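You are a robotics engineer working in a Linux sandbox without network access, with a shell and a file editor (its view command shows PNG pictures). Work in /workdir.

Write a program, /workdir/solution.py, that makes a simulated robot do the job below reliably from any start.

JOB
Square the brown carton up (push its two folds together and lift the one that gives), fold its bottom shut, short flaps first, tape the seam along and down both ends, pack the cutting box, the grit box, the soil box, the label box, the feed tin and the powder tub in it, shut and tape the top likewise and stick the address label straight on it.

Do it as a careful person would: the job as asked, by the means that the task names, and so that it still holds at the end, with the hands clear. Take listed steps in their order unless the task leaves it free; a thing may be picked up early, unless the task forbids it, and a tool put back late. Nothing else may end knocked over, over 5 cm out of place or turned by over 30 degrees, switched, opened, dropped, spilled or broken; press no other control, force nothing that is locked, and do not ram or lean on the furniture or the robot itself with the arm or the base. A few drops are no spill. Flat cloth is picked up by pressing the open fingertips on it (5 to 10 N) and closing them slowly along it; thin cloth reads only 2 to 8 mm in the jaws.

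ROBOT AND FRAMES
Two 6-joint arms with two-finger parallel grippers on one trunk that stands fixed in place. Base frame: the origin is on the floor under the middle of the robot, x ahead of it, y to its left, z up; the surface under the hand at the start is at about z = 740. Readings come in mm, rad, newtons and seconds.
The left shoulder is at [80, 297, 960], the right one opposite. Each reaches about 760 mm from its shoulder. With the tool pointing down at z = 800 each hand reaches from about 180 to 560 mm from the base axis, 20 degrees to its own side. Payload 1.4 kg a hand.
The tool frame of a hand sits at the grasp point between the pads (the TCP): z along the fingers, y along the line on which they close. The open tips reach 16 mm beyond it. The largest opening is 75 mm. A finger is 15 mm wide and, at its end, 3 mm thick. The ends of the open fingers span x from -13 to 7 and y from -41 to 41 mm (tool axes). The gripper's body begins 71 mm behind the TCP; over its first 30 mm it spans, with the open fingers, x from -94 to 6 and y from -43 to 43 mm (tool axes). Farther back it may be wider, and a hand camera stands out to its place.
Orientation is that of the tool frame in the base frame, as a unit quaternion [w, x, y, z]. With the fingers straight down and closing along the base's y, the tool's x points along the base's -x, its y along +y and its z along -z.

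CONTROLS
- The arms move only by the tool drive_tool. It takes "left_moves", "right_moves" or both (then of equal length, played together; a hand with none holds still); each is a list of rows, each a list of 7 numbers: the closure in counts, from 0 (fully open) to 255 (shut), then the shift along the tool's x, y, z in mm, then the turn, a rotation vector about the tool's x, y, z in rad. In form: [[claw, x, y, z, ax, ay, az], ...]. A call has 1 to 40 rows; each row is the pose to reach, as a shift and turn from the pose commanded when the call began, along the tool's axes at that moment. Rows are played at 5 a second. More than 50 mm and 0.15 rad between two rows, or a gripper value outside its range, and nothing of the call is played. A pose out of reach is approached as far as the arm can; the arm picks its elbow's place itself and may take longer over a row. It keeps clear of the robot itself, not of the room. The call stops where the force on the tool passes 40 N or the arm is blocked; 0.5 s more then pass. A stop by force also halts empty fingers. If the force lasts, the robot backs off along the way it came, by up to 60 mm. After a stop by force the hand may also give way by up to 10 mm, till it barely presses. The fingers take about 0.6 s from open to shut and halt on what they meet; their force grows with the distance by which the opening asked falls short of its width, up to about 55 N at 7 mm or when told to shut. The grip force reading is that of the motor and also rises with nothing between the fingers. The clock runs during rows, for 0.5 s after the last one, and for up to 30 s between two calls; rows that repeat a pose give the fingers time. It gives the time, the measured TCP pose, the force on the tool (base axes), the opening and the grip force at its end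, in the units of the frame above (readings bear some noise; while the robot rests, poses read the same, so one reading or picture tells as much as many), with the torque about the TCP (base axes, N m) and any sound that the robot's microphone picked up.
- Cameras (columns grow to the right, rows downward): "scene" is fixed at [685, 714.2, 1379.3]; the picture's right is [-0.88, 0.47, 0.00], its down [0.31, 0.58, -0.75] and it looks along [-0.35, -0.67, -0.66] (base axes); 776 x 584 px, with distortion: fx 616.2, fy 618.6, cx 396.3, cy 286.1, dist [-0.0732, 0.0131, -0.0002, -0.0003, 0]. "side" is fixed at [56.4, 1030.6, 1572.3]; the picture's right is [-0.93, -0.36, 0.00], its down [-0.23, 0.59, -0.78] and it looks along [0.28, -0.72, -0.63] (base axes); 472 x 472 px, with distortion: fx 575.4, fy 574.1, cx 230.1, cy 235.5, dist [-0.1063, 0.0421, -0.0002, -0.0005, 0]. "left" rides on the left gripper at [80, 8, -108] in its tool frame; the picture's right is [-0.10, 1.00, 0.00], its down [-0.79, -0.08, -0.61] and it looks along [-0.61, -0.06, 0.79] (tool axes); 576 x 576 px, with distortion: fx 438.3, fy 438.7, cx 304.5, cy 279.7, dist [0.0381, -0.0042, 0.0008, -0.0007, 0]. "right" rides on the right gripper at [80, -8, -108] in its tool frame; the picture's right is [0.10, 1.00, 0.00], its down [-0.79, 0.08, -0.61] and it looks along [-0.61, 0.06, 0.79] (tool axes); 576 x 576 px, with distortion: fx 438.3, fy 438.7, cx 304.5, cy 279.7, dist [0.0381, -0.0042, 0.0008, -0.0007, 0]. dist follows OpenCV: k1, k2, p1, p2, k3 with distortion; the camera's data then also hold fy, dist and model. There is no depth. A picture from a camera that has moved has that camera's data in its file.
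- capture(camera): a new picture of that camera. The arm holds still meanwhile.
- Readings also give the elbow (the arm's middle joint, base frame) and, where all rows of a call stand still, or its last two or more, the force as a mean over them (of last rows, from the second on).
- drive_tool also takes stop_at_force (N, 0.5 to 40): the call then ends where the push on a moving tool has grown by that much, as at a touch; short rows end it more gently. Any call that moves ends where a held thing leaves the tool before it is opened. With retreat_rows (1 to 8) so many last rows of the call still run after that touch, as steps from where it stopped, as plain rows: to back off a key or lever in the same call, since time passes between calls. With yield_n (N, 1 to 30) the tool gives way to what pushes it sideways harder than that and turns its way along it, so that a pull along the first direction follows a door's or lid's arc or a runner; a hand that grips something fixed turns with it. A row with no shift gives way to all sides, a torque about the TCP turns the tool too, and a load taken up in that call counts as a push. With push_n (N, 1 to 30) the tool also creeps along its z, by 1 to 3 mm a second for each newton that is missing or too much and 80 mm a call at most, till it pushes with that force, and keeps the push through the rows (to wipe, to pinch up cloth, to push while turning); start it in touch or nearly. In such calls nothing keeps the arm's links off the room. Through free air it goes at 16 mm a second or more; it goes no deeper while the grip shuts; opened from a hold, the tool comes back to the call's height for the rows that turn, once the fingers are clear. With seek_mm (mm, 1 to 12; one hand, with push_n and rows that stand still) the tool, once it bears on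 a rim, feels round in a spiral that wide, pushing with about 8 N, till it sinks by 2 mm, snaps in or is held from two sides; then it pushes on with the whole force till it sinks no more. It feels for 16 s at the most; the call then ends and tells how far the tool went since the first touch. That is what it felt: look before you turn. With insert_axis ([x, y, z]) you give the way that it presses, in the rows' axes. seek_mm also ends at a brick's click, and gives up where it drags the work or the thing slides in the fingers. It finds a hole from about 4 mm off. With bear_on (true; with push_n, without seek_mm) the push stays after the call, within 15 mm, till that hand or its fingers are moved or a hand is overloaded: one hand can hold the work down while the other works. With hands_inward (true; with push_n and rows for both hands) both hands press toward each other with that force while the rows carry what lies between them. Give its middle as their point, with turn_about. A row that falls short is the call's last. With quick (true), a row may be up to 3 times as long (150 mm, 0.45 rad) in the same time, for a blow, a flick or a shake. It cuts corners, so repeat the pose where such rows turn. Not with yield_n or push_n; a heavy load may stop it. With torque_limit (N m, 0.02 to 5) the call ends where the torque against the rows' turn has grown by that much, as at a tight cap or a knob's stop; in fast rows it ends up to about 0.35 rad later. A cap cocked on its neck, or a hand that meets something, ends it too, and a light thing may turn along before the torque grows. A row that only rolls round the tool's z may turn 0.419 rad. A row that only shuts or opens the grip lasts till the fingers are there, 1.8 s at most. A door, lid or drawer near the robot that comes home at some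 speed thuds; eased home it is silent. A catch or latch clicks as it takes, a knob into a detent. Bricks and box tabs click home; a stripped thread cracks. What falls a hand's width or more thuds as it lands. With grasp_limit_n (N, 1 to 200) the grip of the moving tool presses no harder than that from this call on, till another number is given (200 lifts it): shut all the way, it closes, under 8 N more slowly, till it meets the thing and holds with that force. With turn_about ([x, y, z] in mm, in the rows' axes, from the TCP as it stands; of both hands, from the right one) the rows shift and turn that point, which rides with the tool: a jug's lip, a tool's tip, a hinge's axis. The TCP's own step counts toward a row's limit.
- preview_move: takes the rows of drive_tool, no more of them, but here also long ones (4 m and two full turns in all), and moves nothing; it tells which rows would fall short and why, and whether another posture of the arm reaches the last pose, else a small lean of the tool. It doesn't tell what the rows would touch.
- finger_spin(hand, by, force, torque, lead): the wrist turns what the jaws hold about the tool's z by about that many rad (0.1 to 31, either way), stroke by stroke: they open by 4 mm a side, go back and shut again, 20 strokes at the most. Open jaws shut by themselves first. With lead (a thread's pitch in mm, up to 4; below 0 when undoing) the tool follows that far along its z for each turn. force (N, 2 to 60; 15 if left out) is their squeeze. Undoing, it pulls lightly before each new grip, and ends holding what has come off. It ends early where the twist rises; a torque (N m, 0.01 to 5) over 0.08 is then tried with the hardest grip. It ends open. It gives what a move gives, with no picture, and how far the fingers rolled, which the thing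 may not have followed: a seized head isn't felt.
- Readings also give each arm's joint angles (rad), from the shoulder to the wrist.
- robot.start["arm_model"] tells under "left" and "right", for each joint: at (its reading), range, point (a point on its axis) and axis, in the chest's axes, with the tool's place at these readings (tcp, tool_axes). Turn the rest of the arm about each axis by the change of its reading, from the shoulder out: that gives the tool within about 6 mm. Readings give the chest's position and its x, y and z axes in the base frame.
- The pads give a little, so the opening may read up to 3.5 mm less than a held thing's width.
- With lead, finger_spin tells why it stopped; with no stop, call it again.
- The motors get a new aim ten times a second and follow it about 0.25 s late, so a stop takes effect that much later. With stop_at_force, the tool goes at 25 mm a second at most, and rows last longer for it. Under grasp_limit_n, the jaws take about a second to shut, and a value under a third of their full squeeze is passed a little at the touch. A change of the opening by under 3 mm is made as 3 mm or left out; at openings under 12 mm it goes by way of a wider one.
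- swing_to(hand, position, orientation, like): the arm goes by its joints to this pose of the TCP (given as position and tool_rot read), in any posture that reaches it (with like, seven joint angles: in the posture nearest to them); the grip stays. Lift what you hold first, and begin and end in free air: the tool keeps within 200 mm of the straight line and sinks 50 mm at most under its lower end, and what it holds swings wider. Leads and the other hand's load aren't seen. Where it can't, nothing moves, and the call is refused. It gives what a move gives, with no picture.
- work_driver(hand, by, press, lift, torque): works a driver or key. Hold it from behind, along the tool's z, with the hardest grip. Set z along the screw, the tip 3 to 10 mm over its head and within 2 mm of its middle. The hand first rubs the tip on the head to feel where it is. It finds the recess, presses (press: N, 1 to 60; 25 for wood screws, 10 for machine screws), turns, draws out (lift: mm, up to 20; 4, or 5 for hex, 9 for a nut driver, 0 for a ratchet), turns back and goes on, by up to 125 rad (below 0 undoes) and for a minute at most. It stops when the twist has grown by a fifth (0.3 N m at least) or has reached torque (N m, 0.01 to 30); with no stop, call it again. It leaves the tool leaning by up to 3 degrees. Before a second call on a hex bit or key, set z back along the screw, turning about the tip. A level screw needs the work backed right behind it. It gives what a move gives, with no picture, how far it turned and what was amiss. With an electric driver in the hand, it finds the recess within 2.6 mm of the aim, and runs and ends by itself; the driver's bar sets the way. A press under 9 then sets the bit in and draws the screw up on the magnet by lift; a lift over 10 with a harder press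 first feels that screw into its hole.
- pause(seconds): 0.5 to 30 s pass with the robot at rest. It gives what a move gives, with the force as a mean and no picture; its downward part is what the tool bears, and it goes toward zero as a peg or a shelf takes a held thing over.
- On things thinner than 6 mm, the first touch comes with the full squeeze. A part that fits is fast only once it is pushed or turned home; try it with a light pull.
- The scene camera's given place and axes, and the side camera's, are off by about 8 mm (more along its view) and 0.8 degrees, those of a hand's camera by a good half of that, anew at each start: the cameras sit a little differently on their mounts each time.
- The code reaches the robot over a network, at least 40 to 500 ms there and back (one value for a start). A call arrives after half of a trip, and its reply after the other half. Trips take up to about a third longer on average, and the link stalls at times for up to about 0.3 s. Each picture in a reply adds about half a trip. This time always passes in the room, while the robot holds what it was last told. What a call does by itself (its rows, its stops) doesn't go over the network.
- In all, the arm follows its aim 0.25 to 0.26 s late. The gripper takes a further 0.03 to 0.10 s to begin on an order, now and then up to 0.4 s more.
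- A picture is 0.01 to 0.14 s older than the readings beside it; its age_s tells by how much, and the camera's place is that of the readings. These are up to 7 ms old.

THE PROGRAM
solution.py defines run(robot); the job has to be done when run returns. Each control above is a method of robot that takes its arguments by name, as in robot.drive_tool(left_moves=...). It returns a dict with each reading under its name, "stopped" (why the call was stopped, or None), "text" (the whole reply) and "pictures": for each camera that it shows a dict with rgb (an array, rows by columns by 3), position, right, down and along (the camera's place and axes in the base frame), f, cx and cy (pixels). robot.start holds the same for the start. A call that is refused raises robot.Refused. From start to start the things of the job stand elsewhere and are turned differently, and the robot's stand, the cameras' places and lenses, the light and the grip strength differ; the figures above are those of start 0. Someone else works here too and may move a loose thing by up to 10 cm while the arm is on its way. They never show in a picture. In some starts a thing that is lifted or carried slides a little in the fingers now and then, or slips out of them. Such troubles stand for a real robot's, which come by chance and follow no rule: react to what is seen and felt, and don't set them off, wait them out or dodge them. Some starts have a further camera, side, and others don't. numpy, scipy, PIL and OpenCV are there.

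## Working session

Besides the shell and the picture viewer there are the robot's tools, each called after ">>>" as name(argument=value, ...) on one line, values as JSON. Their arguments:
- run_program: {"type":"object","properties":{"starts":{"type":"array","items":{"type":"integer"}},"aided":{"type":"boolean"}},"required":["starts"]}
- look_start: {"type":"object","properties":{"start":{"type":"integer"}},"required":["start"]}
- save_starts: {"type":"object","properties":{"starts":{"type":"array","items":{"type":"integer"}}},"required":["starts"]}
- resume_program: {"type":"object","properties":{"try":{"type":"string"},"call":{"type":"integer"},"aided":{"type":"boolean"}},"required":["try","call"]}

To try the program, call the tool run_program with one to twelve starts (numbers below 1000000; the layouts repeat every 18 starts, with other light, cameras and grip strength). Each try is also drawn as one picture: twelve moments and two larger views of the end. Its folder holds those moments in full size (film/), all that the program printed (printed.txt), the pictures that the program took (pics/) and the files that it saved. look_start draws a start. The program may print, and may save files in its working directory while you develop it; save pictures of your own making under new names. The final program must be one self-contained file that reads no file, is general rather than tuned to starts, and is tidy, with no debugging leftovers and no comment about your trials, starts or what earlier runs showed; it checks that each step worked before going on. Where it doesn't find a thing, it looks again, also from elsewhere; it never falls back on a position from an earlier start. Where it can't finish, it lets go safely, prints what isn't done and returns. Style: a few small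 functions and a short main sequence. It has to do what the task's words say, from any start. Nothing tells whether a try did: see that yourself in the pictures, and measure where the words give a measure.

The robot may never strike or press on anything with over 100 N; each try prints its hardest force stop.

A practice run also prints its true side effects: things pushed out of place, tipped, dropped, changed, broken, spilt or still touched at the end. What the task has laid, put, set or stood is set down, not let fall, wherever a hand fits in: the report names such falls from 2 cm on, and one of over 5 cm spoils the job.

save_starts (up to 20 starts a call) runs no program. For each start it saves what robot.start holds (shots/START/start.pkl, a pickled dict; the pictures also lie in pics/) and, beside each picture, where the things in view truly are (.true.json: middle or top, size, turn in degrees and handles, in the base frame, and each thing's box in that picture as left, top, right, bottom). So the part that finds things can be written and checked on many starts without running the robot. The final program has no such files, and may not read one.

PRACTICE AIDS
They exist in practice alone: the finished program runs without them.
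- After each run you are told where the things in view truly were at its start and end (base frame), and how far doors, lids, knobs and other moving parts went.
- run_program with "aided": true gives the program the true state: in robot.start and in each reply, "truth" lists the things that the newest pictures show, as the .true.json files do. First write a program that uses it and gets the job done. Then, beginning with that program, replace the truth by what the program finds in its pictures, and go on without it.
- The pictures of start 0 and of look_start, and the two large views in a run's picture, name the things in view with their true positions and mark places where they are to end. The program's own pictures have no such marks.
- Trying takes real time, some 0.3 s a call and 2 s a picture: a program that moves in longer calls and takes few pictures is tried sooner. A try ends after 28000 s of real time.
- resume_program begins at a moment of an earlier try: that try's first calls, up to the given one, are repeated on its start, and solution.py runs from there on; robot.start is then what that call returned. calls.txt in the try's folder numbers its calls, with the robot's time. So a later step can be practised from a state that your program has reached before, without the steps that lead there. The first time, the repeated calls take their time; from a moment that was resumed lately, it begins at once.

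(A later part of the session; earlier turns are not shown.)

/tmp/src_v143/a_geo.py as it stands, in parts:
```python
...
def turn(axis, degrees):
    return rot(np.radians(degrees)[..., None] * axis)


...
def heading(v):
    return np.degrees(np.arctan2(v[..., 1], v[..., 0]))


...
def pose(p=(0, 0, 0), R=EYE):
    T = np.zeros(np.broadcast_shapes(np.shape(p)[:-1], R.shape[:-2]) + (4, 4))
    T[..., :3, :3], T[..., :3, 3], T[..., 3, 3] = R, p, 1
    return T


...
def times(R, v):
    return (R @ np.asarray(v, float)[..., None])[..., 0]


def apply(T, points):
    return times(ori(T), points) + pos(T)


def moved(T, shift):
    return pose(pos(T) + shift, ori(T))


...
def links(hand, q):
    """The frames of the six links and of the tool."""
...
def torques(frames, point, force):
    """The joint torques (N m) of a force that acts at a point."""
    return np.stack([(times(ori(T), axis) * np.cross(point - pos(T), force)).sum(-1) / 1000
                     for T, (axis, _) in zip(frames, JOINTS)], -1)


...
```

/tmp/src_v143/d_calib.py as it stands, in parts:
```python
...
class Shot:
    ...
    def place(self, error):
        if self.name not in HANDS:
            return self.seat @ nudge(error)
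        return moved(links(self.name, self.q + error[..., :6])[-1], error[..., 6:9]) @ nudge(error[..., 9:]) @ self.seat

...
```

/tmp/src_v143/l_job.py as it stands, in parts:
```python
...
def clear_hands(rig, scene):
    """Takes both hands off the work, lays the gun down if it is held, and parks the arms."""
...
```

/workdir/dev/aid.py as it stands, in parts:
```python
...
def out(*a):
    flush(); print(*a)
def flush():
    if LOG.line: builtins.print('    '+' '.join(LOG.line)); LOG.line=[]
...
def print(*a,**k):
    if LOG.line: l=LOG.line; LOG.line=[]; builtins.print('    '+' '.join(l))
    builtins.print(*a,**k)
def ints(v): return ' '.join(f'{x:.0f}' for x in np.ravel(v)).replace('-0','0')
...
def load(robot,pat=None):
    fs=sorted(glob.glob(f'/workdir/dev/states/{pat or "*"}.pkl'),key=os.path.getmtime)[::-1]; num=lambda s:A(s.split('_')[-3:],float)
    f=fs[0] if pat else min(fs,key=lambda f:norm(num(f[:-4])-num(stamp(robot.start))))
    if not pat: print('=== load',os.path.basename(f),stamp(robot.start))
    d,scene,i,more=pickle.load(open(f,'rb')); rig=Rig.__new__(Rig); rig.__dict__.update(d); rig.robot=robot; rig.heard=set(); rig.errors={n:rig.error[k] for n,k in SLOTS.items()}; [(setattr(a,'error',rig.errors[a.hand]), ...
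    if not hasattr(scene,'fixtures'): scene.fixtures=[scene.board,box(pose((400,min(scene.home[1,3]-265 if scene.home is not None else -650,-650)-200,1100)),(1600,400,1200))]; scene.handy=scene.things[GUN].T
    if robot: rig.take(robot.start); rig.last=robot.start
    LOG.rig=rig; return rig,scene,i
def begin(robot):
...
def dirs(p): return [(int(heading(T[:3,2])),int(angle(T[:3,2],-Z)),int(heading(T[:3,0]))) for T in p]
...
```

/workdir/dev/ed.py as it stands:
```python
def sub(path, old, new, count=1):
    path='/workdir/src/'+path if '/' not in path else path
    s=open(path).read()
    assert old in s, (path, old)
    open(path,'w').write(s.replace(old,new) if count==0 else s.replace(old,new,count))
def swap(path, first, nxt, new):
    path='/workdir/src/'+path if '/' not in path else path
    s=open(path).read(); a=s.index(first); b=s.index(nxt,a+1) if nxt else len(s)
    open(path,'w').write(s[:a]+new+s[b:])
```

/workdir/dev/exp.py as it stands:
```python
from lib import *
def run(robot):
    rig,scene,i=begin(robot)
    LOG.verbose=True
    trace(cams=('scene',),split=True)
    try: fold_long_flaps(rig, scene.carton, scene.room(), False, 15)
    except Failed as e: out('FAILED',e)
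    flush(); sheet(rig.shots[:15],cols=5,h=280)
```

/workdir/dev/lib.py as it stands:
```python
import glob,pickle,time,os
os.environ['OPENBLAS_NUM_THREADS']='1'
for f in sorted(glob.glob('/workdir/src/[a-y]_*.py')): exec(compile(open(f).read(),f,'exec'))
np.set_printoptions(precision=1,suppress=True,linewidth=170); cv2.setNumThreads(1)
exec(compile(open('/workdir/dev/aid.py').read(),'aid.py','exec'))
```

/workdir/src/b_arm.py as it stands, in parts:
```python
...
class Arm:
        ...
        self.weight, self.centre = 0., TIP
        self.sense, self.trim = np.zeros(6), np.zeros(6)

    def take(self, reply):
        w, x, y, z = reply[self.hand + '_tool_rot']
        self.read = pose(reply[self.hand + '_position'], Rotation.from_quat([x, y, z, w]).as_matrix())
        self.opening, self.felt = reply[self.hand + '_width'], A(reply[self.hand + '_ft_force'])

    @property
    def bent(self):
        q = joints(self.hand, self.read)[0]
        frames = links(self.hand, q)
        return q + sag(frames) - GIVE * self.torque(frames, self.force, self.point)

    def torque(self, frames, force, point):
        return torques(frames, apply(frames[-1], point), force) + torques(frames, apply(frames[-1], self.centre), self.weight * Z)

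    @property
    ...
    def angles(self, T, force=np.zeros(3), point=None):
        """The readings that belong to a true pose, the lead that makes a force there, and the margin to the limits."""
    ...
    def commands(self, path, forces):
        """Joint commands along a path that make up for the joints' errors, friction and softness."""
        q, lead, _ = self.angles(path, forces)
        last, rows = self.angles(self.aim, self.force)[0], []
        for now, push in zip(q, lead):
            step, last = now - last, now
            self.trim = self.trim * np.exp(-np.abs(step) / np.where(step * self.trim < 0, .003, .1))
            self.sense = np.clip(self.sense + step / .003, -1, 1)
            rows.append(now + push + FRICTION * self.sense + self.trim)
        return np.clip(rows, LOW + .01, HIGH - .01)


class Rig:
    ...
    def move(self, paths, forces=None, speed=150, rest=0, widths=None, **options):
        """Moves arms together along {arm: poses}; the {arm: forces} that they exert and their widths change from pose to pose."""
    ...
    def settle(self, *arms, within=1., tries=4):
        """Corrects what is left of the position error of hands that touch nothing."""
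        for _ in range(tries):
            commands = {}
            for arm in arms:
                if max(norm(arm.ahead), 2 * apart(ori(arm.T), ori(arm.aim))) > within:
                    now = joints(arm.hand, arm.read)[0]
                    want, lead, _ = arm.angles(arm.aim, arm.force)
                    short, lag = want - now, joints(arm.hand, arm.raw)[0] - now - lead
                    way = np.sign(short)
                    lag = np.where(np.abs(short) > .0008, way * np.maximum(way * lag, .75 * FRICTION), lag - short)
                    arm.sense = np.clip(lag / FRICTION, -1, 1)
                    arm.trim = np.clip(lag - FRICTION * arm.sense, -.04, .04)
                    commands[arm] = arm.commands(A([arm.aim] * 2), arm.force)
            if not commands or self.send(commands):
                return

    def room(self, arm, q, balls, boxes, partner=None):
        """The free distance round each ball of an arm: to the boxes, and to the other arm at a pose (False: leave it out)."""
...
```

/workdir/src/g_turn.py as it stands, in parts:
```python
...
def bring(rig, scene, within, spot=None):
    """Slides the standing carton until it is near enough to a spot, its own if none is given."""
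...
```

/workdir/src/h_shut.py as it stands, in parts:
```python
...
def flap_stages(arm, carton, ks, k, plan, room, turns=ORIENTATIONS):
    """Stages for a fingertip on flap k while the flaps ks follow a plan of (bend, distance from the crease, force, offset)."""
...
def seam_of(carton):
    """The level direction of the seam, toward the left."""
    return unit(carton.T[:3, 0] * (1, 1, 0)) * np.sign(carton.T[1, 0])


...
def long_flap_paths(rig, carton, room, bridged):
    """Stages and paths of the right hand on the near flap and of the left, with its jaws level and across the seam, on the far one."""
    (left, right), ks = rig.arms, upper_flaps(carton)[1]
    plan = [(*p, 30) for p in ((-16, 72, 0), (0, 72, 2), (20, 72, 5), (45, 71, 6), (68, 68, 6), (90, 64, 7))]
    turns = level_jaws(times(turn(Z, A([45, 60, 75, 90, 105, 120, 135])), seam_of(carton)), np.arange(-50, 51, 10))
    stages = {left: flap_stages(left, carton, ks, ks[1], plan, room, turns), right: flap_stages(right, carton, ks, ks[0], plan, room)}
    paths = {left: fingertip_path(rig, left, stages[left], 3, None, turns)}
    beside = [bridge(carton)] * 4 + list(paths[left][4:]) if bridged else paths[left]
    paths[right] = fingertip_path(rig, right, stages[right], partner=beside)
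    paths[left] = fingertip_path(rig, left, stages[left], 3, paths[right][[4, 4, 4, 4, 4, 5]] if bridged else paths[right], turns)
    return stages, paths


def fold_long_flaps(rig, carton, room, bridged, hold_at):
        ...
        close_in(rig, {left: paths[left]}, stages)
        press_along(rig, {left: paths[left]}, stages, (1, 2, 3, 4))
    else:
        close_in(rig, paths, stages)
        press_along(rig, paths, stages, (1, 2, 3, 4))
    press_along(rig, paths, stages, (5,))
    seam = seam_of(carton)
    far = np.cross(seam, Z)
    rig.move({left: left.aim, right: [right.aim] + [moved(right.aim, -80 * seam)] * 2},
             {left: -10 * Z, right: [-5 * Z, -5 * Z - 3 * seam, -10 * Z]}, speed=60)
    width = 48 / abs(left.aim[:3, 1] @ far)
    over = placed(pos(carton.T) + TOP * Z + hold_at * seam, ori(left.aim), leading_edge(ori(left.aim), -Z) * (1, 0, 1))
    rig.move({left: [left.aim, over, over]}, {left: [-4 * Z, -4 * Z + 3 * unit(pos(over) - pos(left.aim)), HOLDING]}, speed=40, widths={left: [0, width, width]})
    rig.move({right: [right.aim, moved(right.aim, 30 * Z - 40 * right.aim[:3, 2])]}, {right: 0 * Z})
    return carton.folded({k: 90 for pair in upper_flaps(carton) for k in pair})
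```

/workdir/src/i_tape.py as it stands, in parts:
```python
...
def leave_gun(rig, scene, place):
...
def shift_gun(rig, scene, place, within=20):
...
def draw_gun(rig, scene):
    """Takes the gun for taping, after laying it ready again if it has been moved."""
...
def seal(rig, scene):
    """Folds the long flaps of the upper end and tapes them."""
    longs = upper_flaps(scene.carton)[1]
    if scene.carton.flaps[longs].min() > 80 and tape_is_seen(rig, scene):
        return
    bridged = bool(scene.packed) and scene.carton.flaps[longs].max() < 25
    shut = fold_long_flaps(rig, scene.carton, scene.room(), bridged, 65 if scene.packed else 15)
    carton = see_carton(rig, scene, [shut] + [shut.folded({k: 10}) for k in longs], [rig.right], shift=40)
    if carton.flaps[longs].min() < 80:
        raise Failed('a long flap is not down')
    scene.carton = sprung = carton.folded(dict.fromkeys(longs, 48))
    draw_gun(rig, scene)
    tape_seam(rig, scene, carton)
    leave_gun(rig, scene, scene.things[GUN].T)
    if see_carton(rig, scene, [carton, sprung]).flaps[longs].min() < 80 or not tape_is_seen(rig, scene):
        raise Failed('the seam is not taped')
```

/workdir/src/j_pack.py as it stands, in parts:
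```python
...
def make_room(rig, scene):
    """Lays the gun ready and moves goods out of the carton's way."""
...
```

View /workdir/pics/a.png

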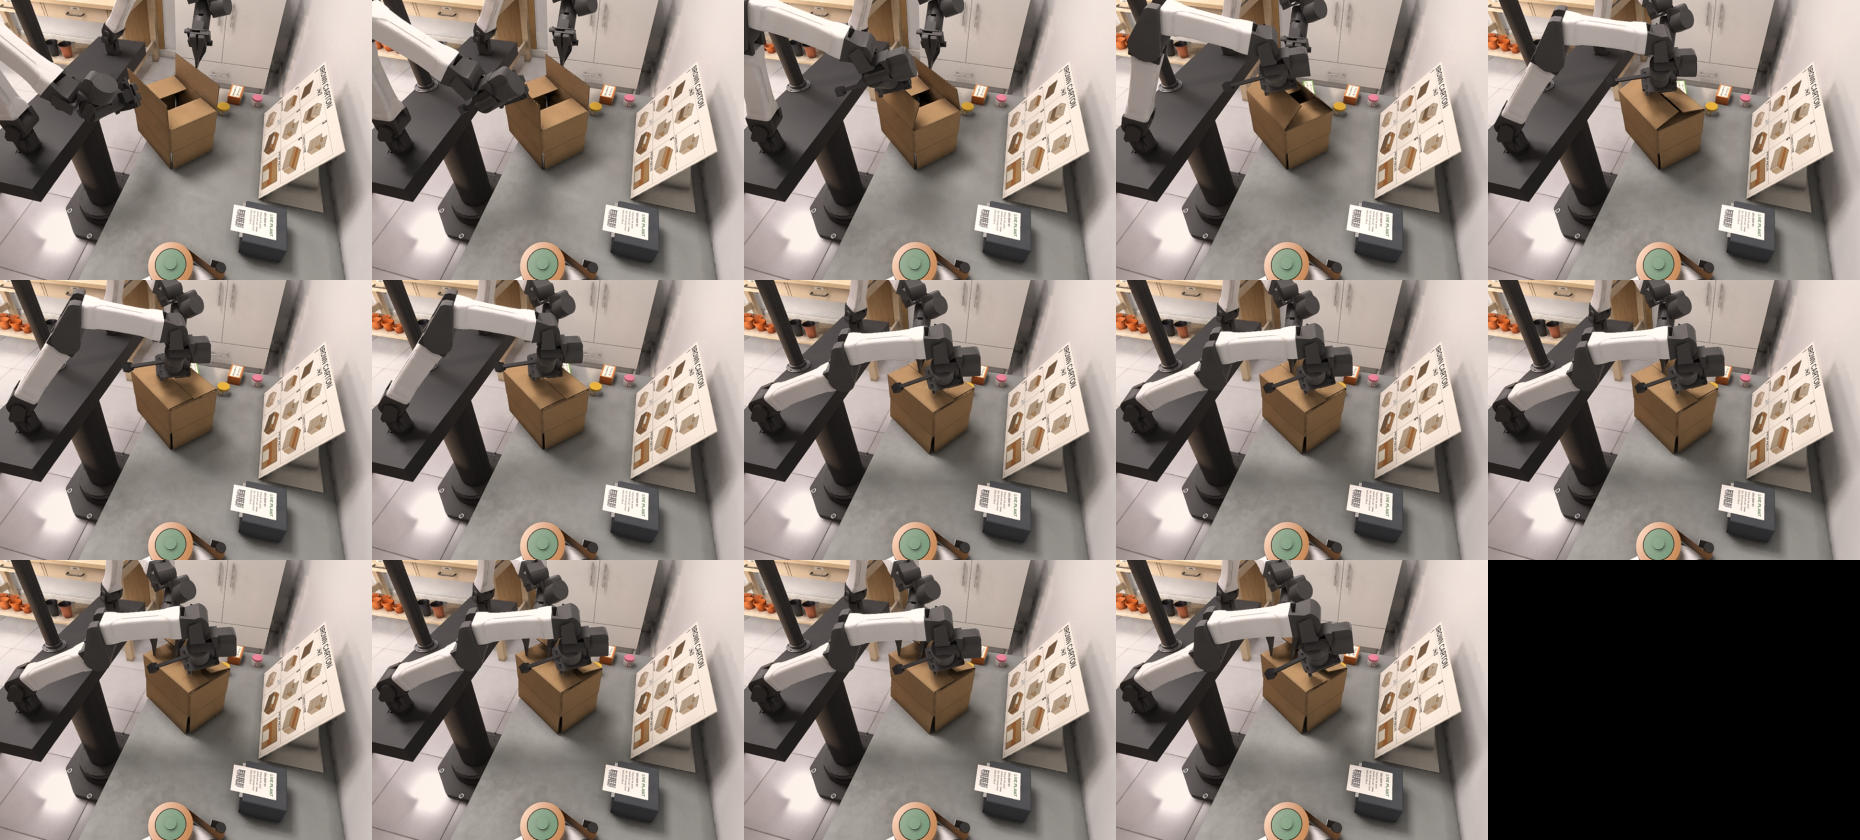

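```bash
cd /workdir; cat dev/ed.py; cat > dev/t21.py <<'E'
from lib import *
rig,scene,i=load(None,'13-6671_4_221*')
rig.left.width=rig.right.width=0
stages,paths=long_flap_paths(rig,scene.carton,scene.room(),False)
T=paths[rig.right][5]
np.set_printoptions(precision=2)
for d in (0,40,80): print(rig.right.angles(moved(T,-d*seam_of(scene.carton)),-7*Z))
print(LOW,HIGH)
E
cd dev; python3 t21.py
```

```text
def sub(path, old, new, count=1):
    path='/workdir/src/'+path if '/' not in path else path
    s=open(path).read()
    assert old in s, (path, old)
    open(path,'w').write(s.replace(old,new) if count==0 else s.replace(old,new,count))
def swap(path, first, nxt, new):
    path='/workdir/src/'+path if '/' not in path else path
    s=open(path).read(); a=s.index(first); b=s.index(nxt,a+1) if nxt else len(s)
    open(path,'w').write(s[:a]+new+s[b:])
    tip:5 tip:5
(array([0.37, 0.76, 1.07, 1.32, 0.67, 0.  ]), array([ 0.  ,  0.03,  0.02, -0.03, -0.08, -0.02]), np.float64(0.24911505946132606))
(array([ 0.3 ,  0.9 ,  0.82,  1.49,  0.67, -0.09]), array([ 0.  ,  0.03,  0.02, -0.04, -0.07, -0.02]), np.float64(0.09231182661775238))
(array([ 0.23,  1.2 ,  0.23,  1.82,  0.66, -0.18]), array([ 0.  ,  0.04,  0.01, -0.05, -0.07, -0.02]), np.float64(-0.28243291196990805))
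[-2.5  -1.54  0.3  -1.54 -1.54 -2.06] [2.5  2.06 3.05 1.54 1.54 2.06]
```

```bash
cd /workdir/dev; cat > /tmp/e.py <<'E'
from ed import *
sub('b_arm.py','''    @property
    def ahead(self):''','''    def wanted(self, T, force):
        """The readings and the lead for a pose; where a joint is at its limit, the others keep the force's point in its place."""
        q, lead, _ = self.angles(T, force)
        goal, inside = apply(links(self.hand, q)[-1], self.point), np.clip(q + lead, LOW + .02, HIGH - .02) - lead
        free = np.isclose(inside, q)
        for _ in range(3 * (not free.all())):
            frames = links(self.hand, inside)
            at = apply(frames[-1], self.point)
            slopes = np.stack([torques(frames, at, f) for f in 1000 * EYE], -2) * free[..., None, :]
            inside = inside + times(np.linalg.pinv(slopes, .05), goal - at)
        return inside, lead

    @property
    def ahead(self):''')
sub('b_arm.py','''        q, lead, _ = self.angles(path, forces)
        last, rows = self.angles(self.aim, self.force)[0], []''','''        q, lead = self.wanted(path, forces)
        last, rows = self.wanted(self.aim, self.force)[0], []''')
sub('b_arm.py','want, lead, _ = arm.angles(arm.aim, arm.force)','want, lead = arm.wanted(arm.aim, arm.force)')
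sub('h_shut.py','''    stages = {left: flap_stages(left, carton, ks, ks[1], plan, room, turns), right: flap_stages(right, carton, ks, ks[0], plan, room)}''',
'''    stages = {left: flap_stages(left, carton, ks, ks[1], plan + plan[-1:], room, turns),
              right: flap_stages(right, carton, ks, ks[0], plan + [(90, 64, 7, -50)], room)}''')
sub('h_shut.py','paths[right][[4, 4, 4, 4, 4, 5]]','paths[right][[4, 4, 4, 4, 4, 5, 6]]')
sub('h_shut.py','''    rig.move({left: left.aim, right: [right.aim] + [moved(right.aim, -80 * seam)] * 2},
             {left: -10 * Z, right: [-5 * Z, -5 * Z - 3 * seam, -10 * Z]}, speed=60)''','''    rig.move({left: left.aim, right: paths[right][[5, 6, 6]]}, {left: -10 * Z, right: [-5 * Z, -5 * Z - 3 * seam, -10 * Z]}, speed=60)''')
E
python3 /tmp/e.py 2>&1 || PYTHONPATH=. python3 /tmp/e.py; cat > t21.py <<'E'
from lib import *
rig,scene,i=load(None,'13-6671_4_221*')
rig.left.width=rig.right.width=0
stages,paths=long_flap_paths(rig,scene.carton,scene.room(),False)
print(dirs(paths[rig.right]),dirs(paths[rig.left]))
np.set_printoptions(precision=2)
T=paths[rig.right][5]; arm=rig.right
P=moved(T,-np.arange(0,200,20)[:,None]*seam_of(scene.carton))
q,lead=arm.wanted(P,-7*Z); q0=arm.angles(P,-7*Z)[0]
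print(q); print(apply(links('right',q)[-1],TIP)-apply(links('right',q0)[-1],TIP))
E
python3 t21.py
```

```text
Traceback (most recent call last):
  File "/tmp/e.py", line 1, in <module>
    from ed import *
ModuleNotFoundError: No module named 'ed'
    tip:5 tip:5
[(70, 76, 168), (70, 76, 168), (75, 60, -179), (87, 53, -168), (100, 46, -160), (100, 46, -160), (100, 46, -160)] [(-86, 49, 93), (-86, 49, 93), (-86, 49, 93), (-86, 49, 93), (-86, 49, 93), (-86, 49, 93), (-86, 49, 93)]
[[ 0.32  0.61  1.37  1.    0.81  0.02]
 [ 0.28  0.66  1.27  1.08  0.82 -0.04]
 [ 0.25  0.73  1.17  1.16  0.82 -0.09]
 [ 0.21  0.8   1.05  1.25  0.82 -0.14]
 [ 0.18  0.88  0.9   1.35  0.82 -0.19]
 [ 0.14  0.98  0.7   1.48  0.82 -0.24]
 [ 0.13  1.18  0.3   1.55  0.84 -0.28]
 [ 0.1   1.19  0.3   1.56  0.83 -0.32]
 [ 0.07  1.2   0.3   1.56  0.83 -0.36]
 [ 0.05  1.21  0.31  1.57  0.83 -0.4 ]]
[[ 0.    0.    0.  ]
 [ 0.    0.    0.  ]
 [ 0.    0.    0.  ]
 [ 0.    0.    0.  ]
 [ 0.    0.    0.  ]
 [ 0.    0.   -0.  ]
 [28.03 11.13 -2.02]
 [31.54 11.44 -2.64]
 [34.86 11.54 -3.3 ]
 [38.   11.43 -4.  ]]
```

```bash
cd /workdir/dev; cat > /tmp/e.py <<'E'
from ed import *
swap('b_arm.py','    def wanted(self','    @property\n    def ahead','''    def wanted(self, T, force):
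        """The readings and the lead for a pose; where a joint is at its limit, the others keep the force's point in its place."""
        q, lead, _ = self.angles(T, force)
        goal, low, high = apply(links(self.hand, q)[-1], self.point), LOW + .02 - lead, HIGH - .02 - lead
        for _ in range(8 * ((q < low) | (q > high)).any()):
            q, free = np.clip(q, low, high), np.ones_like(q)
            frames = links(self.hand, q)
            at = apply(frames[-1], self.point)
            for _ in range(2):
                slopes = np.stack([torques(frames, at, f) * free for f in 1000 * EYE], -1)
                step = times(slopes @ inv(slopes.swapaxes(-1, -2) @ slopes + 400 * EYE), goal - at)
                free = (low < q + step) & (q + step < high)
            q = q + step
        return np.clip(q, low, high), lead

''')
E
PYTHONPATH=. python3 /tmp/e.py; python3 t21.py
```

```text
    tip:5 tip:5
[(70, 76, 168), (70, 76, 168), (75, 60, -179), (87, 53, -168), (100, 46, -160), (100, 46, -160), (100, 46, -160)] [(-86, 49, 93), (-86, 49, 93), (-86, 49, 93), (-86, 49, 93), (-86, 49, 93), (-86, 49, 93), (-86, 49, 93)]
[[ 0.32  0.61  1.37  1.    0.81  0.02]
 [ 0.28  0.66  1.27  1.08  0.82 -0.04]
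 [ 0.25  0.73  1.17  1.16  0.82 -0.09]
 [ 0.21  0.8   1.05  1.25  0.82 -0.14]
 [ 0.18  0.88  0.9   1.35  0.82 -0.19]
 [ 0.14  0.98  0.7   1.48  0.82 -0.24]
 [ 0.11  1.06  0.56  1.55  0.83 -0.25]
 [ 0.08  1.06  0.58  1.55  0.82 -0.28]
 [ 0.05  1.05  0.61  1.55  0.82 -0.31]
 [ 0.03  1.05  0.63  1.55  0.81 -0.34]]
[[ 0.  0.  0.]
 [ 0.  0.  0.]
 [ 0.  0.  0.]
 [ 0.  0.  0.]
 [ 0.  0.  0.]
 [ 0.  0.  0.]
 [ 0.  0. -0.]
 [-0. -0. -0.]
 [ 0. -0.  0.]
 [ 0.  0.  0.]]
```

```bash
cd /workdir/dev; cat > /tmp/e.py <<'E'
from ed import *
sub('i_tape.py','''        return
    bridged = bool''','''        return
    bring(rig, scene, 30)
    bridged = bool''')
E
PYTHONPATH=. python3 /tmp/e.py; ls -t states | grep '^17-' | head -14; cat ../src/k_label.py; printf 'from lib import *\ndef run(robot):\n    play(robot)\n' > exp.py; rm -f log* ../pics/a.png
```

```text
17-677_8_667_1267.60_240.1_233.9.pkl
17-677_7_645_1224.90_237.4_240.1.pkl
17-677_6_360_716.00_289.8_253.7.pkl
17-677_5_256_511.80_288.9_491.1.pkl
17-677_4_171_343.10_286.1_273.3.pkl
17-677_3_150_292.10_269.5_263.5.pkl
17-677_2_126_238.80_261.9_252.1.pkl
17-677_1_80_152.40_345.3_247.7.pkl
17-677_0_62_127.90_344.8_366.1.pkl
17-677_3_147_295.20_277.6_223.8.pkl
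17-677_2_125_242.80_291.6_236.2.pkl
17-677_1_80_152.70_345.7_247.2.pkl
17-677_0_62_128.20_345.1_365.0.pkl


# ---------------------------------------------------------------- the address label
# Its frame lies in its middle: x from the end that juts out of the feeder along its length, z up.

BITE = (13 - LABEL[0] / 2) * X
PICKING = A([(-35, 0, 0), (0, 0, 0), (0, 0, 8), (-12, 0, 30), (-40, 0, 60), (-70, 0, 90)], float)
LAYING = A([(10, 60, 14), (9, 38, 14), (2, 22, 22), (-3, 14, 26)], float)       # run, rise and the hand's pitch


def label_grip(pitch, slant):
    """The hand's pose in the label's frame, with one finger over and one under its free end."""
    return placed(BITE, turn(Z, slant) @ turn(Y, pitch) @ axes(X, Y), TIP)


def picking_path(rig, scene):
    """The hand's poses that pinch the label and draw it off the feeder, and their slant to it."""
    ways = A(list(itertools.product(range(20, 41, 3), range(-24, 25, 6))), float)
    label = scene.things[FEEDER].T @ LABEL_AT
    paths, body = label @ pose(PICKING)[:, None] @ label_grip(*ways.T), box(label @ pose((30, 0, -40)), (110, 120, 75))
    costs = reach_costs(rig, rig.right, paths, scene.room(FEEDER) + [body], 30).max(0) + norm((ways - (25, 0)) / (8, 10)) ** 2
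    note('cost', 'pick', costs.min(), ways[costs.argmin()])  # DEV
    return paths[:, costs.argmin()], ways[costs.argmin(), 1]


def label_place(frame):
    """Where the label belongs on a carton that stands at a level frame: along the middle of the far long flap."""
    return frame @ pose((FLAP / 2, 0, TABLE + HEIGHT + CARD), turn(Z, 90.))


def laying_path(place, slant):
    """The hand's poses that let the label's drooping end touch first and then lower the rest."""
    return place[..., None, :, :] @ pose(LAYING[:, :1] * X + LAYING[:, 1:2] * Z) @ label_grip(LAYING[:, 2], slant)


def labelling_spot(rig, scene):
    """A place for the carton that is clear of the hand at the feeder and handy for laying the label."""
    path, slant = picking_path(rig, scene)
    spots = A(list(itertools.product(range(340, 461, 15), range(-30, 121, 15), range(92, 114, 7))), float)
    frames, balls = flat_pose(spots - (0, 0, 90), 0), rig.right.balls(30)
    hand = apply(inv(frames)[:, None, None], ball_centres('right', joints('right', path)[0], balls))
    free = (clearance(hand, [box(pose(TABLE * Z), (180, 250, 210))], table=False) - balls[:, 4]).min((1, 2))
    cost = reach_costs(rig, rig.right, laying_path(label_place(frames), slant), scene.room(), 0).max(1) + (np.maximum(0, 25 - free) / 6) ** 2
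    cost += crowding(frames, rim(A([90, 160])), scene.room(), 25) + (np.maximum(0, 95 - scene.on_table(pos(frames))) / 8) ** 2
    cost += norm((spots - (390, 20, 100)) / (50, 60, 15)) ** 2
    note('cost', 'lay', cost.min(), spots[cost.argmin()])  # DEV
    return frames[cost.argmin()]


def take_label(rig, scene):
    arm = rig.right
    see_thing(rig, scene, FEEDER)
    path, slant = picking_path(rig, scene)
    arm.width, arm.point = 30, TIP
    rig.travel(arm, path[0], scene.boxes())
    rig.settle(arm)
    rig.move({arm: path[1]}, speed=40)
    rig.settle(arm, tries=2)
    rig.move({arm: path[2]}, widths={arm: 0}, rest=4)
    rig.move({arm: path[3:]}, speed=50)
    arm.load, arm.least = [(0, 0, 60, 40), (0, 0, 95, 40)], -9
    return slant


def label_in_hand(rig, scene, slant):
    """How the label lies in the fingers, against how it should."""
    due = rig.right.T @ inv(label_grip(0., slant))

    def finder(shots):
        numbers, quality = fit(shots, lambda n: [outline('white', due @ placed(BITE, turn(Y, n[:, 3]), BITE) @ flat_pose(n, 0), LABEL, 5)],
                               (0, 0, 0, 11), (12, 20, 14, 14), (1, 1, 1, 1), (7, 4, 2.5, 1.6), (6, 12, 8, 8))
        note('label', numbers, quality, shots)  # DEV
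        return Record(T=flat_pose(numbers, 0)) if quality > .2 else None
    return seek(rig, scene, 'address label', pos(due), finder, arms=[rig.left], distance=330).T


def dab(rig, arm, R, points, stay=False):
    """Presses the fingertips on each of the points."""
    path = placed(np.repeat(points, 3, 0) + np.tile([8, 0, 8], len(points))[:, None] * Z, R, TIP)
    forces = np.tile([0, -7, 0], len(points))[:, None] * Z
    rig.move({arm: path[:len(path) - stay]}, {arm: forces[:len(path) - stay]}, speed=60)


def stick_label(rig, scene, slant):
    """Lays the label down; the left hand presses it on while the right lets go."""
    left, right = rig.arms
    place, boxes = label_place(level_frame(scene.carton)), scene.boxes()
    rig.travel(right, laying_path(place, slant)[0], boxes, speed=120)
    rig.settle(right)
    path = laying_path(place @ inv(label_in_hand(rig, scene, slant)), slant)
    right.load = []
    for T in path:
        rig.move({right: T}, speed=30)
        rig.settle(right, tries=2)
    spots = apply(place, np.linspace(47, -47, 7)[:, None] * X)
    turns = level_jaws(place[:3, 1], np.arange(-40, 41, 10))
    left.width, left.point = 38, TIP
    costs = sum(rig.strain(left, placed(p, turns, TIP), boxes, -7 * Z) for p in spots[[0, 3]]) + (angle(turns[:, :, 2], -Z) / 20) ** 2
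    R = turns[costs.argmin()]
    rig.travel(left, placed(spots[0] + 25 * Z, R, TIP), boxes)
    dab(rig, left, R, spots[:4], stay=True)
    rig.move({right: path[-1]}, widths={right: 8}, rest=3)
    rig.move({right: moved(path[-1], A([-25 * place[:3, 0], 35 * Z - 60 * place[:3, 0]]))}, speed=30)
    park(rig, right, boxes)
    dab(rig, left, R, spots[3:])
    rig.move({left: moved(left.aim, 50 * Z)})


def label_carton(rig, scene):
    bring(rig, scene, 15)
    stick_label(rig, scene, take_label(rig, scene))
    place = label_place(level_frame(see_carton(rig, scene, shift=40)))

    def finder(shots):
        numbers, quality = fit(shots, lambda n: [outline('white', place @ flat_pose(n, 0), LABEL, 5)], (0, 0, 0), (60, 60, 45), (1, 1, 1))
        note('label', numbers, quality, shots)  # DEV
        return Record(shift=norm(numbers[:2]), turn=abs(numbers[2])) if quality > .2 else None
    off = seek(rig, scene, 'label on the carton', pos(place), finder, arms=[rig.left], distance=330)
    if off.shift > 25 or off.turn > 6:
        print(f'The label sits {off.shift:.0f} mm and {off.turn:.0f} degrees off; it cannot be moved again.')


def put_gun_back(rig, scene):
    """Moves the carton over to where it is to be labelled and the gun to its own place."""
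    now, scene.things[GUN].T = scene.things[GUN].T, scene.home
    scene.spot = labelling_spot(rig, scene)
    scene.things[GUN].T = now
    bring(rig, scene, 15)
    shift_gun(rig, scene, scene.home)
```

>>> resume_program(try="143_start17", call=645, aided=true)

```text
start 17: the program ran to its end; ended at 1510 s after 125 calls; force stops 1, the hardest at 42 N; side effects: pk label is still touched; feed tin was let fall 5 cm into its place; picture: runs/151_start17/film.png
truly, at the start (base frame, mm): brown carton middle [415.0, 95.0, 742.0], turned -90.0 degrees; cutting box middle [236.0, 433.0, 760.0], turned -103.0 degrees; brown carton inside top [370.0, 96.0, 828.0], turned -90.0 degrees; grit box middle [309.0, 307.0, 759.0], turned -97.0 degrees; soil box middle [366.0, 438.0, 760.0], turned 56.0 degrees; label box middle [417.0, 323.0, 752.0], turned 128.0 degrees; feed tin middle [512.0, 347.0, 759.0], turned -120.0 degrees; powder tub middle [513.0, 461.0, 760.0], turned 161.0 degrees; address label middle [667.0, -128.0, 815.0], turned -83.0 degrees; brown carton front bottom flap middle [321.0, 96.0, 742.0], turned to 0.0 degrees (shut 90.0, open 0.0); brown carton back bottom flap middle [320.0, -74.0, 752.0], turned to 0.0 degrees (shut 90.0, open 0.0); brown carton left bottom flap middle [325.0, 131.0, 749.0], turned to 0.0 degrees (shut 90.0, open 0.0); brown carton back wall middle [414.0, -74.0, 752.0], turned to 178.0 degrees (shut 90.0, open 0.0); brown carton left wall middle [415.0, 131.0, 749.0], turned to 2.0 degrees (shut 90.0, open 0.0); brown carton front top flap middle [509.0, 95.0, 742.0], turned to 0.0 degrees (shut 90.0, open 0.0); brown carton back top flap middle [508.0, -75.0, 752.0], turned to 0.0 degrees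 (shut 90.0, open 0.0)
truly, at the end (base frame, mm): brown carton middle [490.0, 141.0, 792.0], turned -13.0 degrees; cutting box middle [236.0, 433.0, 760.0], turned -103.0 degrees; brown carton inside top [470.0, 56.0, 748.0], turned -13.0 degrees; grit box middle [309.0, 307.0, 759.0], turned -97.0 degrees; soil box middle [411.0, 501.0, 760.0], turned 59.0 degrees; label box middle [417.0, 323.0, 752.0], turned 128.0 degrees; feed tin middle [478.0, 112.0, 769.0], turned 167.0 degrees; powder tub middle [608.0, 151.0, 760.0], turned 118.0 degrees; address label middle [337.0, -156.0, 1030.0], turned -118.0 degrees; brown carton left top flap middle [362.0, 81.0, 880.0], turned to 18.9 degrees (shut 90.0, open 0.0); brown carton back top flap middle [445.0, -27.0, 887.0], turned to -1.3 degrees (shut 90.0, open 0.0); brown carton front top flap middle [490.0, 142.0, 886.0], turned to -1.2 degrees (shut 90.0, open 0.0); brown carton left wall middle [349.0, 84.0, 793.0], turned to 92.1 degrees (shut 90.0, open 0.0); brown carton back wall middle [445.0, -27.0, 793.0], turned to 87.9 degrees (shut 90.0, open 0.0); brown carton left bottom flap middle [390.0, 73.0, 746.0], turned to 89.7 degrees (shut 90.0, open 0.0); brown carton right top flap middle [585.0, 30.0, 883.0], turned to 1.0 degrees (shut 90.0, open 0.0)
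truly, parts that move: brown carton front bottom flap turns from 90 (shut) to 0 (open) degrees: 0 at the start, 0 to 90.3 on the way, 89.8 at the end; brown carton back bottom flap turns from 90 (shut) to 0 (open) degrees: 0 at the start, 0 to 90.4 on the way, 89.7 at the end; brown carton left bottom flap turns from 90 (shut) to 0 (open) degrees: 0 at the start, 0 to 94 on the way, 89.7 at the end; brown carton back wall turns from 90 (shut) to 0 (open) degrees: 178 at the start, 87.9 to 178 on the way, 87.9 at the end; brown carton left wall turns from 90 (shut) to 0 (open) degrees: 2 at the start, 2 to 92.1 on the way, 92.1 at the end; brown carton front top flap turns from 90 (shut) to 0 (open) degrees: 0 at the start, -3.3 to 1.1 on the way, -1.2 at the end; brown carton back top flap turns from 90 (shut) to 0 (open) degrees: 0 at the start, -1.3 to 2 on the way, -1.3 at the end; brown carton right bottom flap turns from 90 (shut) to 0 (open) degrees: 91.1 at the start, 89.7 to 91.1 on the way, 89.7 at the end
```

```bash
cd /workdir; python3 dev/show.py | cut -c1-1800
```

```text
=== load 01-1839_10_618_1168.60_239.0_428.7.pkl 1169.30_244.6_385.9 |10@618 <619 the right upper arm leant on something, up to 10 N> [astray right -97 -227 -102 132] <621 r-arm> <621 the right upper arm leant on something, up to 7 N> <624 r-arm> [label f 630 e16 -8 -58 q13/3] <635 r-arm> <637 r-arm> <639 r-arm> .. <641 the left forearm leant on something, up to 9 N> <643 r-arm> <643 the left forearm leant on something, up to 4 N> <646 the left forearm leant on something, up to 4 N> <651 the left forearm leant on something, up to 4 N> <654 the left forearm leant on something, up to 4 N> <655 r-arm> <655 the left forearm leant on something, up to 4 N> <657 the left forearm leant on something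, up to 4 N> [astray right 6 -3 29 6] <659 the left forearm leant on something, up to 4 N> <660 the left forearm leant on something, up to 4 N> <661 the left forearm leant on something, up to 4 N> <662 the left forearm leant on something, up to 4 N> <663 the left forearm leant on something, up to 4 N> routel:47 <665 l-arm> <667 l-body> <667 the left forearm leant on something, up to 8 N> <669 l-arm> [label -7 6 -5 20 q3] [label -6 -2 -11 16 q2] [label -11 5 -5 14 q3]
Trouble: the address label is not seen c691 at 460 59 h167 k92 f[90 90 90 90 1 -1 19 -1] | guess -84 -43 -1 r72 | seen -15 31 -1 r99 k-10 f[82 5 70 52] q27/4 c691 at 460 59 h167 k92 f[90 90 90 90 1 -1 19 -1] | guess -84 -43 -1 r72 | seen -15 32 -1 r99 k-10 f[86 5 73 49] q28/4 c697 at 460 60 h167 k92 f[90 90 90 90 1 -1 19 -1] | guess -83 -43 -1 r72 | seen -13 30 -1 r101 k-10 f[86 6 58 54] q24/8 c697 at 460 60 h167 k92 f[90 90 90 90 1 -1 19 -1] | guess -83 -43 -1 r72 | seen -14 30 -1 r101 k-11 f[84 6 71 52] q24/8 c703 at 460 59 h167 k92 f[90 90 90 90 1 -1 19 -1] | guess -83 -43 -1 r72 | seen -13 31 -1 r101 k-10 f[91 6 73 53] q23/12 c703 at 460 59 h167 k92 f[90 90 90 90 1 -1 19 -1] | guess -83 -43 -1 r72 | seen -13 31 -1 r100 k-11 f[88 5 76 51] q23/12
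Trouble: the carton is not seen c711 at 460 59 h167 k92 f[90 90 90 90 1 -1 19 -1] | guess -84 -43 -1 r72 | seen -15 32 -1 r99 k-10 f[88 5 67 48] q27/4 c711 at 460 59 h167 k92 f[90 90 90 90 1 -1 19 -1] | guess -84 -43 -1 r72 | seen -15 31 -1 r99 k-10 f[93 5 58 51] q27/4 c717 at 460 60 h167 k92 f[90 90 90 90 1 -1 19 -1] | guess -83 -43 -1 r72 | seen -13 30 -1 r101 k-10 f[85 5 65 51] q24/8 c717 at 460 60 h167 k92 f[90 90 90 90 1 -1 19 -1] | guess -83 -43 -1 r72 | seen -13 30 -1 r101 k-10 f[79 5 67 51] q25/8 c723 at 460 59 h167 k92 f[90 90 90 90 1 -1 19 -1] | guess -84 -43 -1 r72 | seen -14 32 -1 r100 k-10 f[94 4 69 47] q23/12 c723 at 460 59 h167 k92 f[90 90 90 90 1 -1 19 -1] | guess -84 -43 -1 r72 | seen -13 32 -1 r101 k-11 f[77 5 81 49] q23/12
Trouble: the carton is not seen c731 at 460 59 h167 k92 f[90 90 90 90 1 -1 19 -1] | guess -84 -43 -1 r72 | seen -15 32 -1 r99 k-10 f[86 5 72 47] q27/4 c731 at 460 59 h167 k92 f[90 90 90 90 1 -1 19 -1] | guess -84 -43 -1 r72 | seen -15 31 -1 r100 k-9 f[81 5 68 55] q28/4 c737 at 460 60 h167 k92 f[90 90 90 90 1 -1 19 -1] | guess -83 -43 -1 r72 | seen -14 30 -1 r100 k-10 f[82 6 71 49] q24/8 c737 at 460 60 h167 k92 f[90 90 90 90 1 -1 19 -1] | guess -83 -43 -1 r72 | seen -14 31 -1 r101 k-10 f[81 6 67 52] q25/8 c743 at 460 59 h167 k92 f[90 90 90 90 1 -1 19 -1] | guess -84 -43 -1 r72 | seen -14 31 -1 r100 k-10 f[96 3 74 51] q23/12 c743 at 460 59 h167 k92 f[90 90 90 90 1 -1 19 -1] | guess -84 -43 -1 r72 | seen -14 31 -1 r101 k-10 f[90 4 71 52] q23/12
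Trouble: the carton is not seen
FAILED 743 Failed('"label carton" failed four times') end @743 sim 1510
```

```bash
cd /workdir/dev; cat > exp.py <<'E'
from lib import *
def run(robot):
    rig,scene,i=begin(robot)
    make_room(rig,scene)
    g=scene.things[GUN]; out('handy',ints(pos(scene.handy)),heading(scene.handy[:3,0]))
    lay=int(rig.tag[:2])
    T=pose(pos(scene.handy)+(20,30,0),turn(Z,140. if lay%2 else -120.)@ori(scene.handy))
    try:
        shift_gun(rig,scene,T)
    except Failed as e: out('F',e)
    out('turned',ints(pos(g.T)),heading(g.T[:3,0]),rig.n)
    try:
        draw_gun(rig,scene); out('drawn',rig.n); leave_gun(rig,scene,g.T); shift_gun(rig,scene,scene.home); clear_hands(rig,scene)
    except Failed as e: out('F',e)
    flush()
E
rm -f log*
```

```text
(no output)
```

>>> run_program(starts=[17,4], aided=true)

```text
start 17: the program ran to its end; ended at 249 s after 142 calls; force stops 0; side effects: none; picture: runs/152_start17/film.png
truly, at the start (base frame, mm): brown carton middle [415.0, 95.0, 742.0], turned -90.0 degrees; cutting box middle [236.0, 433.0, 760.0], turned -103.0 degrees; brown carton inside top [370.0, 96.0, 828.0], turned -90.0 degrees; grit box middle [309.0, 307.0, 759.0], turned -97.0 degrees; soil box middle [366.0, 438.0, 760.0], turned 56.0 degrees; label box middle [417.0, 323.0, 752.0], turned 128.0 degrees; feed tin middle [512.0, 347.0, 759.0], turned -120.0 degrees; powder tub middle [513.0, 461.0, 760.0], turned 161.0 degrees; address label middle [667.0, -128.0, 815.0], turned -83.0 degrees; brown carton front bottom flap middle [321.0, 96.0, 742.0], turned to 0.0 degrees (shut 90.0, open 0.0); brown carton back bottom flap middle [320.0, -74.0, 752.0], turned to 0.0 degrees (shut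 90.0, open 0.0); brown carton left bottom flap middle [325.0, 131.0, 749.0], turned to 0.0 degrees (shut 90.0, open 0.0); brown carton back wall middle [414.0, -74.0, 752.0], turned to 178.0 degrees (shut 90.0, open 0.0); brown carton left wall middle [415.0, 131.0, 749.0], turned to 2.0 degrees (shut 90.0, open 0.0); brown carton front top flap middle [509.0, 95.0, 742.0], turned to 0.0 degrees (shut 90.0, open 0.0); brown carton back top flap middle [508.0, -75.0, 752.0], turned to 0.0 degrees (shut 90.0, open 0.0)
truly, at the end (base frame, mm): brown carton middle [415.0, 95.0, 742.0], turned -90.0 degrees; cutting box middle [236.0, 433.0, 760.0], turned -103.0 degrees; brown carton inside top [370.0, 96.0, 828.0], turned -90.0 degrees; grit box middle [309.0, 307.0, 759.0], turned -97.0 degrees; soil box middle [366.0, 438.0, 760.0], turned 56.0 degrees; label box middle [417.0, 323.0, 752.0], turned 128.0 degrees; feed tin middle [512.0, 347.0, 759.0], turned -120.0 degrees; powder tub middle [513.0, 461.0, 760.0], turned 161.0 degrees; address label middle [667.0, -128.0, 815.0], turned -83.0 degrees; green tape gun middle [393.0, -306.0, 769.0], turned 16.0 degrees; brown carton left bottom flap middle [325.0, 131.0, 749.0], turned to 0.0 degrees (shut 90.0, open 0.0); brown carton front bottom flap middle [321.0, 96.0, 742.0], turned to 0.0 degrees (shut 90.0, open 0.0); brown carton left wall middle [415.0, 131.0, 749.0], turned to 2.0 degrees (shut 90.0, open 0.0); brown carton back bottom flap middle [320.0, -74.0, 752.0], turned to 0.0 degrees (shut 90.0, open 0.0); brown carton right wall middle [414.0, -110.0, 745.0], turned to 2.0 degrees (shut 90.0, open 0.0); brown carton back wall middle [414.0, -74.0, 752.0], turned to 178.0 degrees (shut 90.0,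 open 0.0)
truly, parts that move: brown carton front bottom flap turns from 90 (shut) to 0 (open) degrees: 0 at the start, 0 to 0 on the way, 0 at the end; brown carton back bottom flap turns from 90 (shut) to 0 (open) degrees: 0 at the start, 0 to 0 on the way, 0 at the end; brown carton left bottom flap turns from 90 (shut) to 0 (open) degrees: 0 at the start, 0 to 0 on the way, 0 at the end; brown carton back wall turns from 90 (shut) to 0 (open) degrees: 178 at the start, 178 to 178 on the way, 178 at the end; brown carton left wall turns from 90 (shut) to 0 (open) degrees: 2 at the start, 2 to 2 on the way, 2 at the end; brown carton front top flap turns from 90 (shut) to 0 (open) degrees: 0 at the start, 0 to 0 on the way, 0 at the end; brown carton back top flap turns from 90 (shut) to 0 (open) degrees: 0 at the start, 0 to 0 on the way, 0 at the end; brown carton right bottom flap turns from 90 (shut) to 0 (open) degrees: -0 at the start, -0 to -0 on the way, -0 at the end

start 4: the program ran to its end; ended at 311 s after 199 calls; force stops 0; side effects: none; picture: runs/152_start4/film.png
truly, at the start (base frame, mm): brown carton middle [427.0, -56.0, 742.0], turned -83.0 degrees; cutting box middle [509.0, 241.0, 760.0], turned 22.0 degrees; brown carton inside top [383.0, -62.0, 828.0], turned -83.0 degrees; grit box middle [430.0, 145.0, 759.0], turned 157.0 degrees; soil box middle [635.0, 305.0, 760.0], turned -121.0 degrees; label box middle [516.0, 332.0, 752.0], turned -4.0 degrees; feed tin middle [683.0, 80.0, 759.0], turned 33.0 degrees; powder tub middle [594.0, 162.0, 760.0], turned 90.0 degrees; address label middle [814.0, -263.0, 815.0], turned -83.0 degrees; brown carton left bottom flap middle [333.0, -33.0, 749.0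], turned to 0.0 degrees (shut 90.0, open 0.0); brown carton front bottom flap middle [334.0, -68.0, 742.0], turned to 0.0 degrees (shut 90.0, open 0.0); brown carton left wall middle [422.0, -21.0, 749.0], turned to 2.0 degrees (shut 90.0, open 0.0); brown carton back bottom flap middle [356.0, -237.0, 752.0], turned to 0.0 degrees (shut 90.0, open 0.0); brown carton right bottom flap middle [364.0, -271.0, 745.0], turned to -0.0 degrees (shut 90.0, open 0.0); brown carton back wall middle [449.0, -225.0, 752.0], turned to 178.0 degrees (shut 90.0, open 0.0); brown carton left top flap middle [512.0, -10.0, 749.0], turned to 0.0 degrees (shut 90.0, open 0.0)
truly, at the end (base frame, mm): brown carton middle [427.0, -56.0, 742.0], turned -83.0 degrees; cutting box middle [509.0, 241.0, 760.0], turned 22.0 degrees; brown carton inside top [383.0, -62.0, 828.0], turned -83.0 degrees; grit box middle [399.0, 161.0, 759.0], turned -180.0 degrees; soil box middle [635.0, 305.0, 760.0], turned -121.0 degrees; label box middle [516.0, 332.0, 752.0], turned -4.0 degrees; feed tin middle [683.0, 80.0, 759.0], turned 33.0 degrees; powder tub middle [594.0, 162.0, 760.0], turned 90.0 degrees; address label middle [814.0, -263.0, 815.0], turned -83.0 degrees; brown carton back bottom flap middle [356.0, -237.0, 752.0], turned to 0.0 degrees (shut 90.0, open 0.0); brown carton right bottom flap middle [364.0, -271.0, 745.0], turned to -0.0 degrees (shut 90.0, open 0.0); brown carton right wall middle [454.0, -260.0, 745.0], turned to 2.0 degrees (shut 90.0, open 0.0); brown carton back wall middle [449.0, -225.0, 752.0], turned to 178.0 degrees (shut 90.0, open 0.0); brown carton front bottom flap middle [334.0, -68.0, 742.0], turned to -0.0 degrees (shut 90.0, open 0.0); brown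 carton right top flap middle [543.0, -248.0, 745.0], turned to -0.0 degrees (shut 90.0, open 0.0); brown carton left bottom flap middle [333.0, -33.0, 749.0], turned to 0.0 degrees (shut 90.0, open 0.0)
truly, parts that move: brown carton left bottom flap turns from 90 (shut) to 0 (open) degrees: 0 at the start, 0 to 0 on the way, 0 at the end; brown carton front bottom flap turns from 90 (shut) to 0 (open) degrees: 0 at the start, 0 to 0 on the way, -0 at the end; brown carton left wall turns from 90 (shut) to 0 (open) degrees: 2 at the start, 2 to 2 on the way, 2 at the end; brown carton back bottom flap turns from 90 (shut) to 0 (open) degrees: 0 at the start, 0 to 0 on the way, 0 at the end; brown carton right bottom flap turns from 90 (shut) to 0 (open) degrees: -0 at the start, -0 to -0 on the way, -0 at the end; brown carton back wall turns from 90 (shut) to 0 (open) degrees: 178 at the start, 178 to 178 on the way, 178 at the end; brown carton left top flap turns from 90 (shut) to 0 (open) degrees: 0 at the start, 0 to 0 on the way, 0 at the end; brown carton right wall turns from 90 (shut) to 0 (open) degrees: 2 at the start, 2 to 2 on the way, 2 at the end
```

```bash
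cd /workdir; cat dev/log* | cut -c1-1200
```

```text
  c55 at 406 10 h90 k2 | guess 24 -125 0 r0 | seen 0 0 0 r0 k0 q88/26
    [align scene 4 5 -1 6 -3 9 48] [align side 0 -1 7 0 -1 8 39] [board -7 0 0 65]
=== 17-677 cams ['scene', 'side'] y828 worst 2 near 199
    gun:0(100 0 0) [tape gu 57 e3 3 1 q45/1] [tape gu 73 e7 2 2 q22/3]
handy 300 -480 769 14.999999999941426
    gun:2(100 0 180) [tape gu 76 e3 -2 0 q40/1] [tape gu 91 e6 0 -1 q19/3]
turned 309 -446 769 154.89711009502358 91
    gun:2(100 0 180) [tape gu 93 e7 0 1 q41/1] [tape gu 107 e8 2 2 q22/3] [tape gu 110 e3 0 1 q42/1] [gun 2 -2 -5 0 60]
drawn 118
    gun:0(100 0 0) [tape gu 125 e6 1 1 q43/1] [tape gu 140 e3 2 1 q21/3]
  c55 at 435 -141 h97 k2 | guess -5 26 0 r7 | seen 0 0 0 r0 k0 q85/26
    [align scene 1 -1 0 -1 -2 0 45] [align side 0 -1 7 -2 2 1 37] [board -2 -12 0 56]
=== 04-2274 cams ['scene', 'side'] y-630 worst 4 near 315
    gun:1(100 -24 0) [tape gu 57 e7 4 1 q34/1] [tape gu 73 e4 5 1 q21/3] gritl>:4 [grit bo 76 e1 -3 -1 q45/1]
handy 560 -480 769 44.9999999999333
    gun:6(75 -24 0) [tape gu 94 e7 5 2 q38/1] [tape gu 108 e4 4 2 q23/3] gun:15(30 -16 0) [tape gu 110 e7 0 2 q38/1] [tape gu 123 e5 3 2 q22/3] gun:31(100 -16 0) [tape gu 125 e6 -2 1 q35/1] [tape gu 140 e4 3 2 q28/3]
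turned 578 -446 769 -72.74049987806607 140
    gun:31(100 -16 0) [tape gu 142 e5 -3 2 q38/1] [astray right 8 -4 13 2] [tape gu 158 e15 3 2 q15/3] [tape gu 160 e0 -4 0 q46/1] [tape gu 164 e2 3 0 q17/3] [gun 1 -1 -8 0 69]
drawn 174
    gun:1(100 -16 0) [tape gu 181 e9 8 2 q38/1] [tape gu 197 e0 2 0 q21/3]
```

```bash
cd /workdir/dev; printf 'from lib import *\ndef run(robot):\n    play(robot)\n' > exp.py; rm -f log* ../pics/a.png; rm -rf /tmp/src_v153; cp -r ../src /tmp/src_v153; df -h /workdir | tail -1; du -sh looks states ../runs
```

```text
/dev/vda        252G   11G   71G  13% /
1.5G	looks
2.0G	states
5.0G	../runs
```

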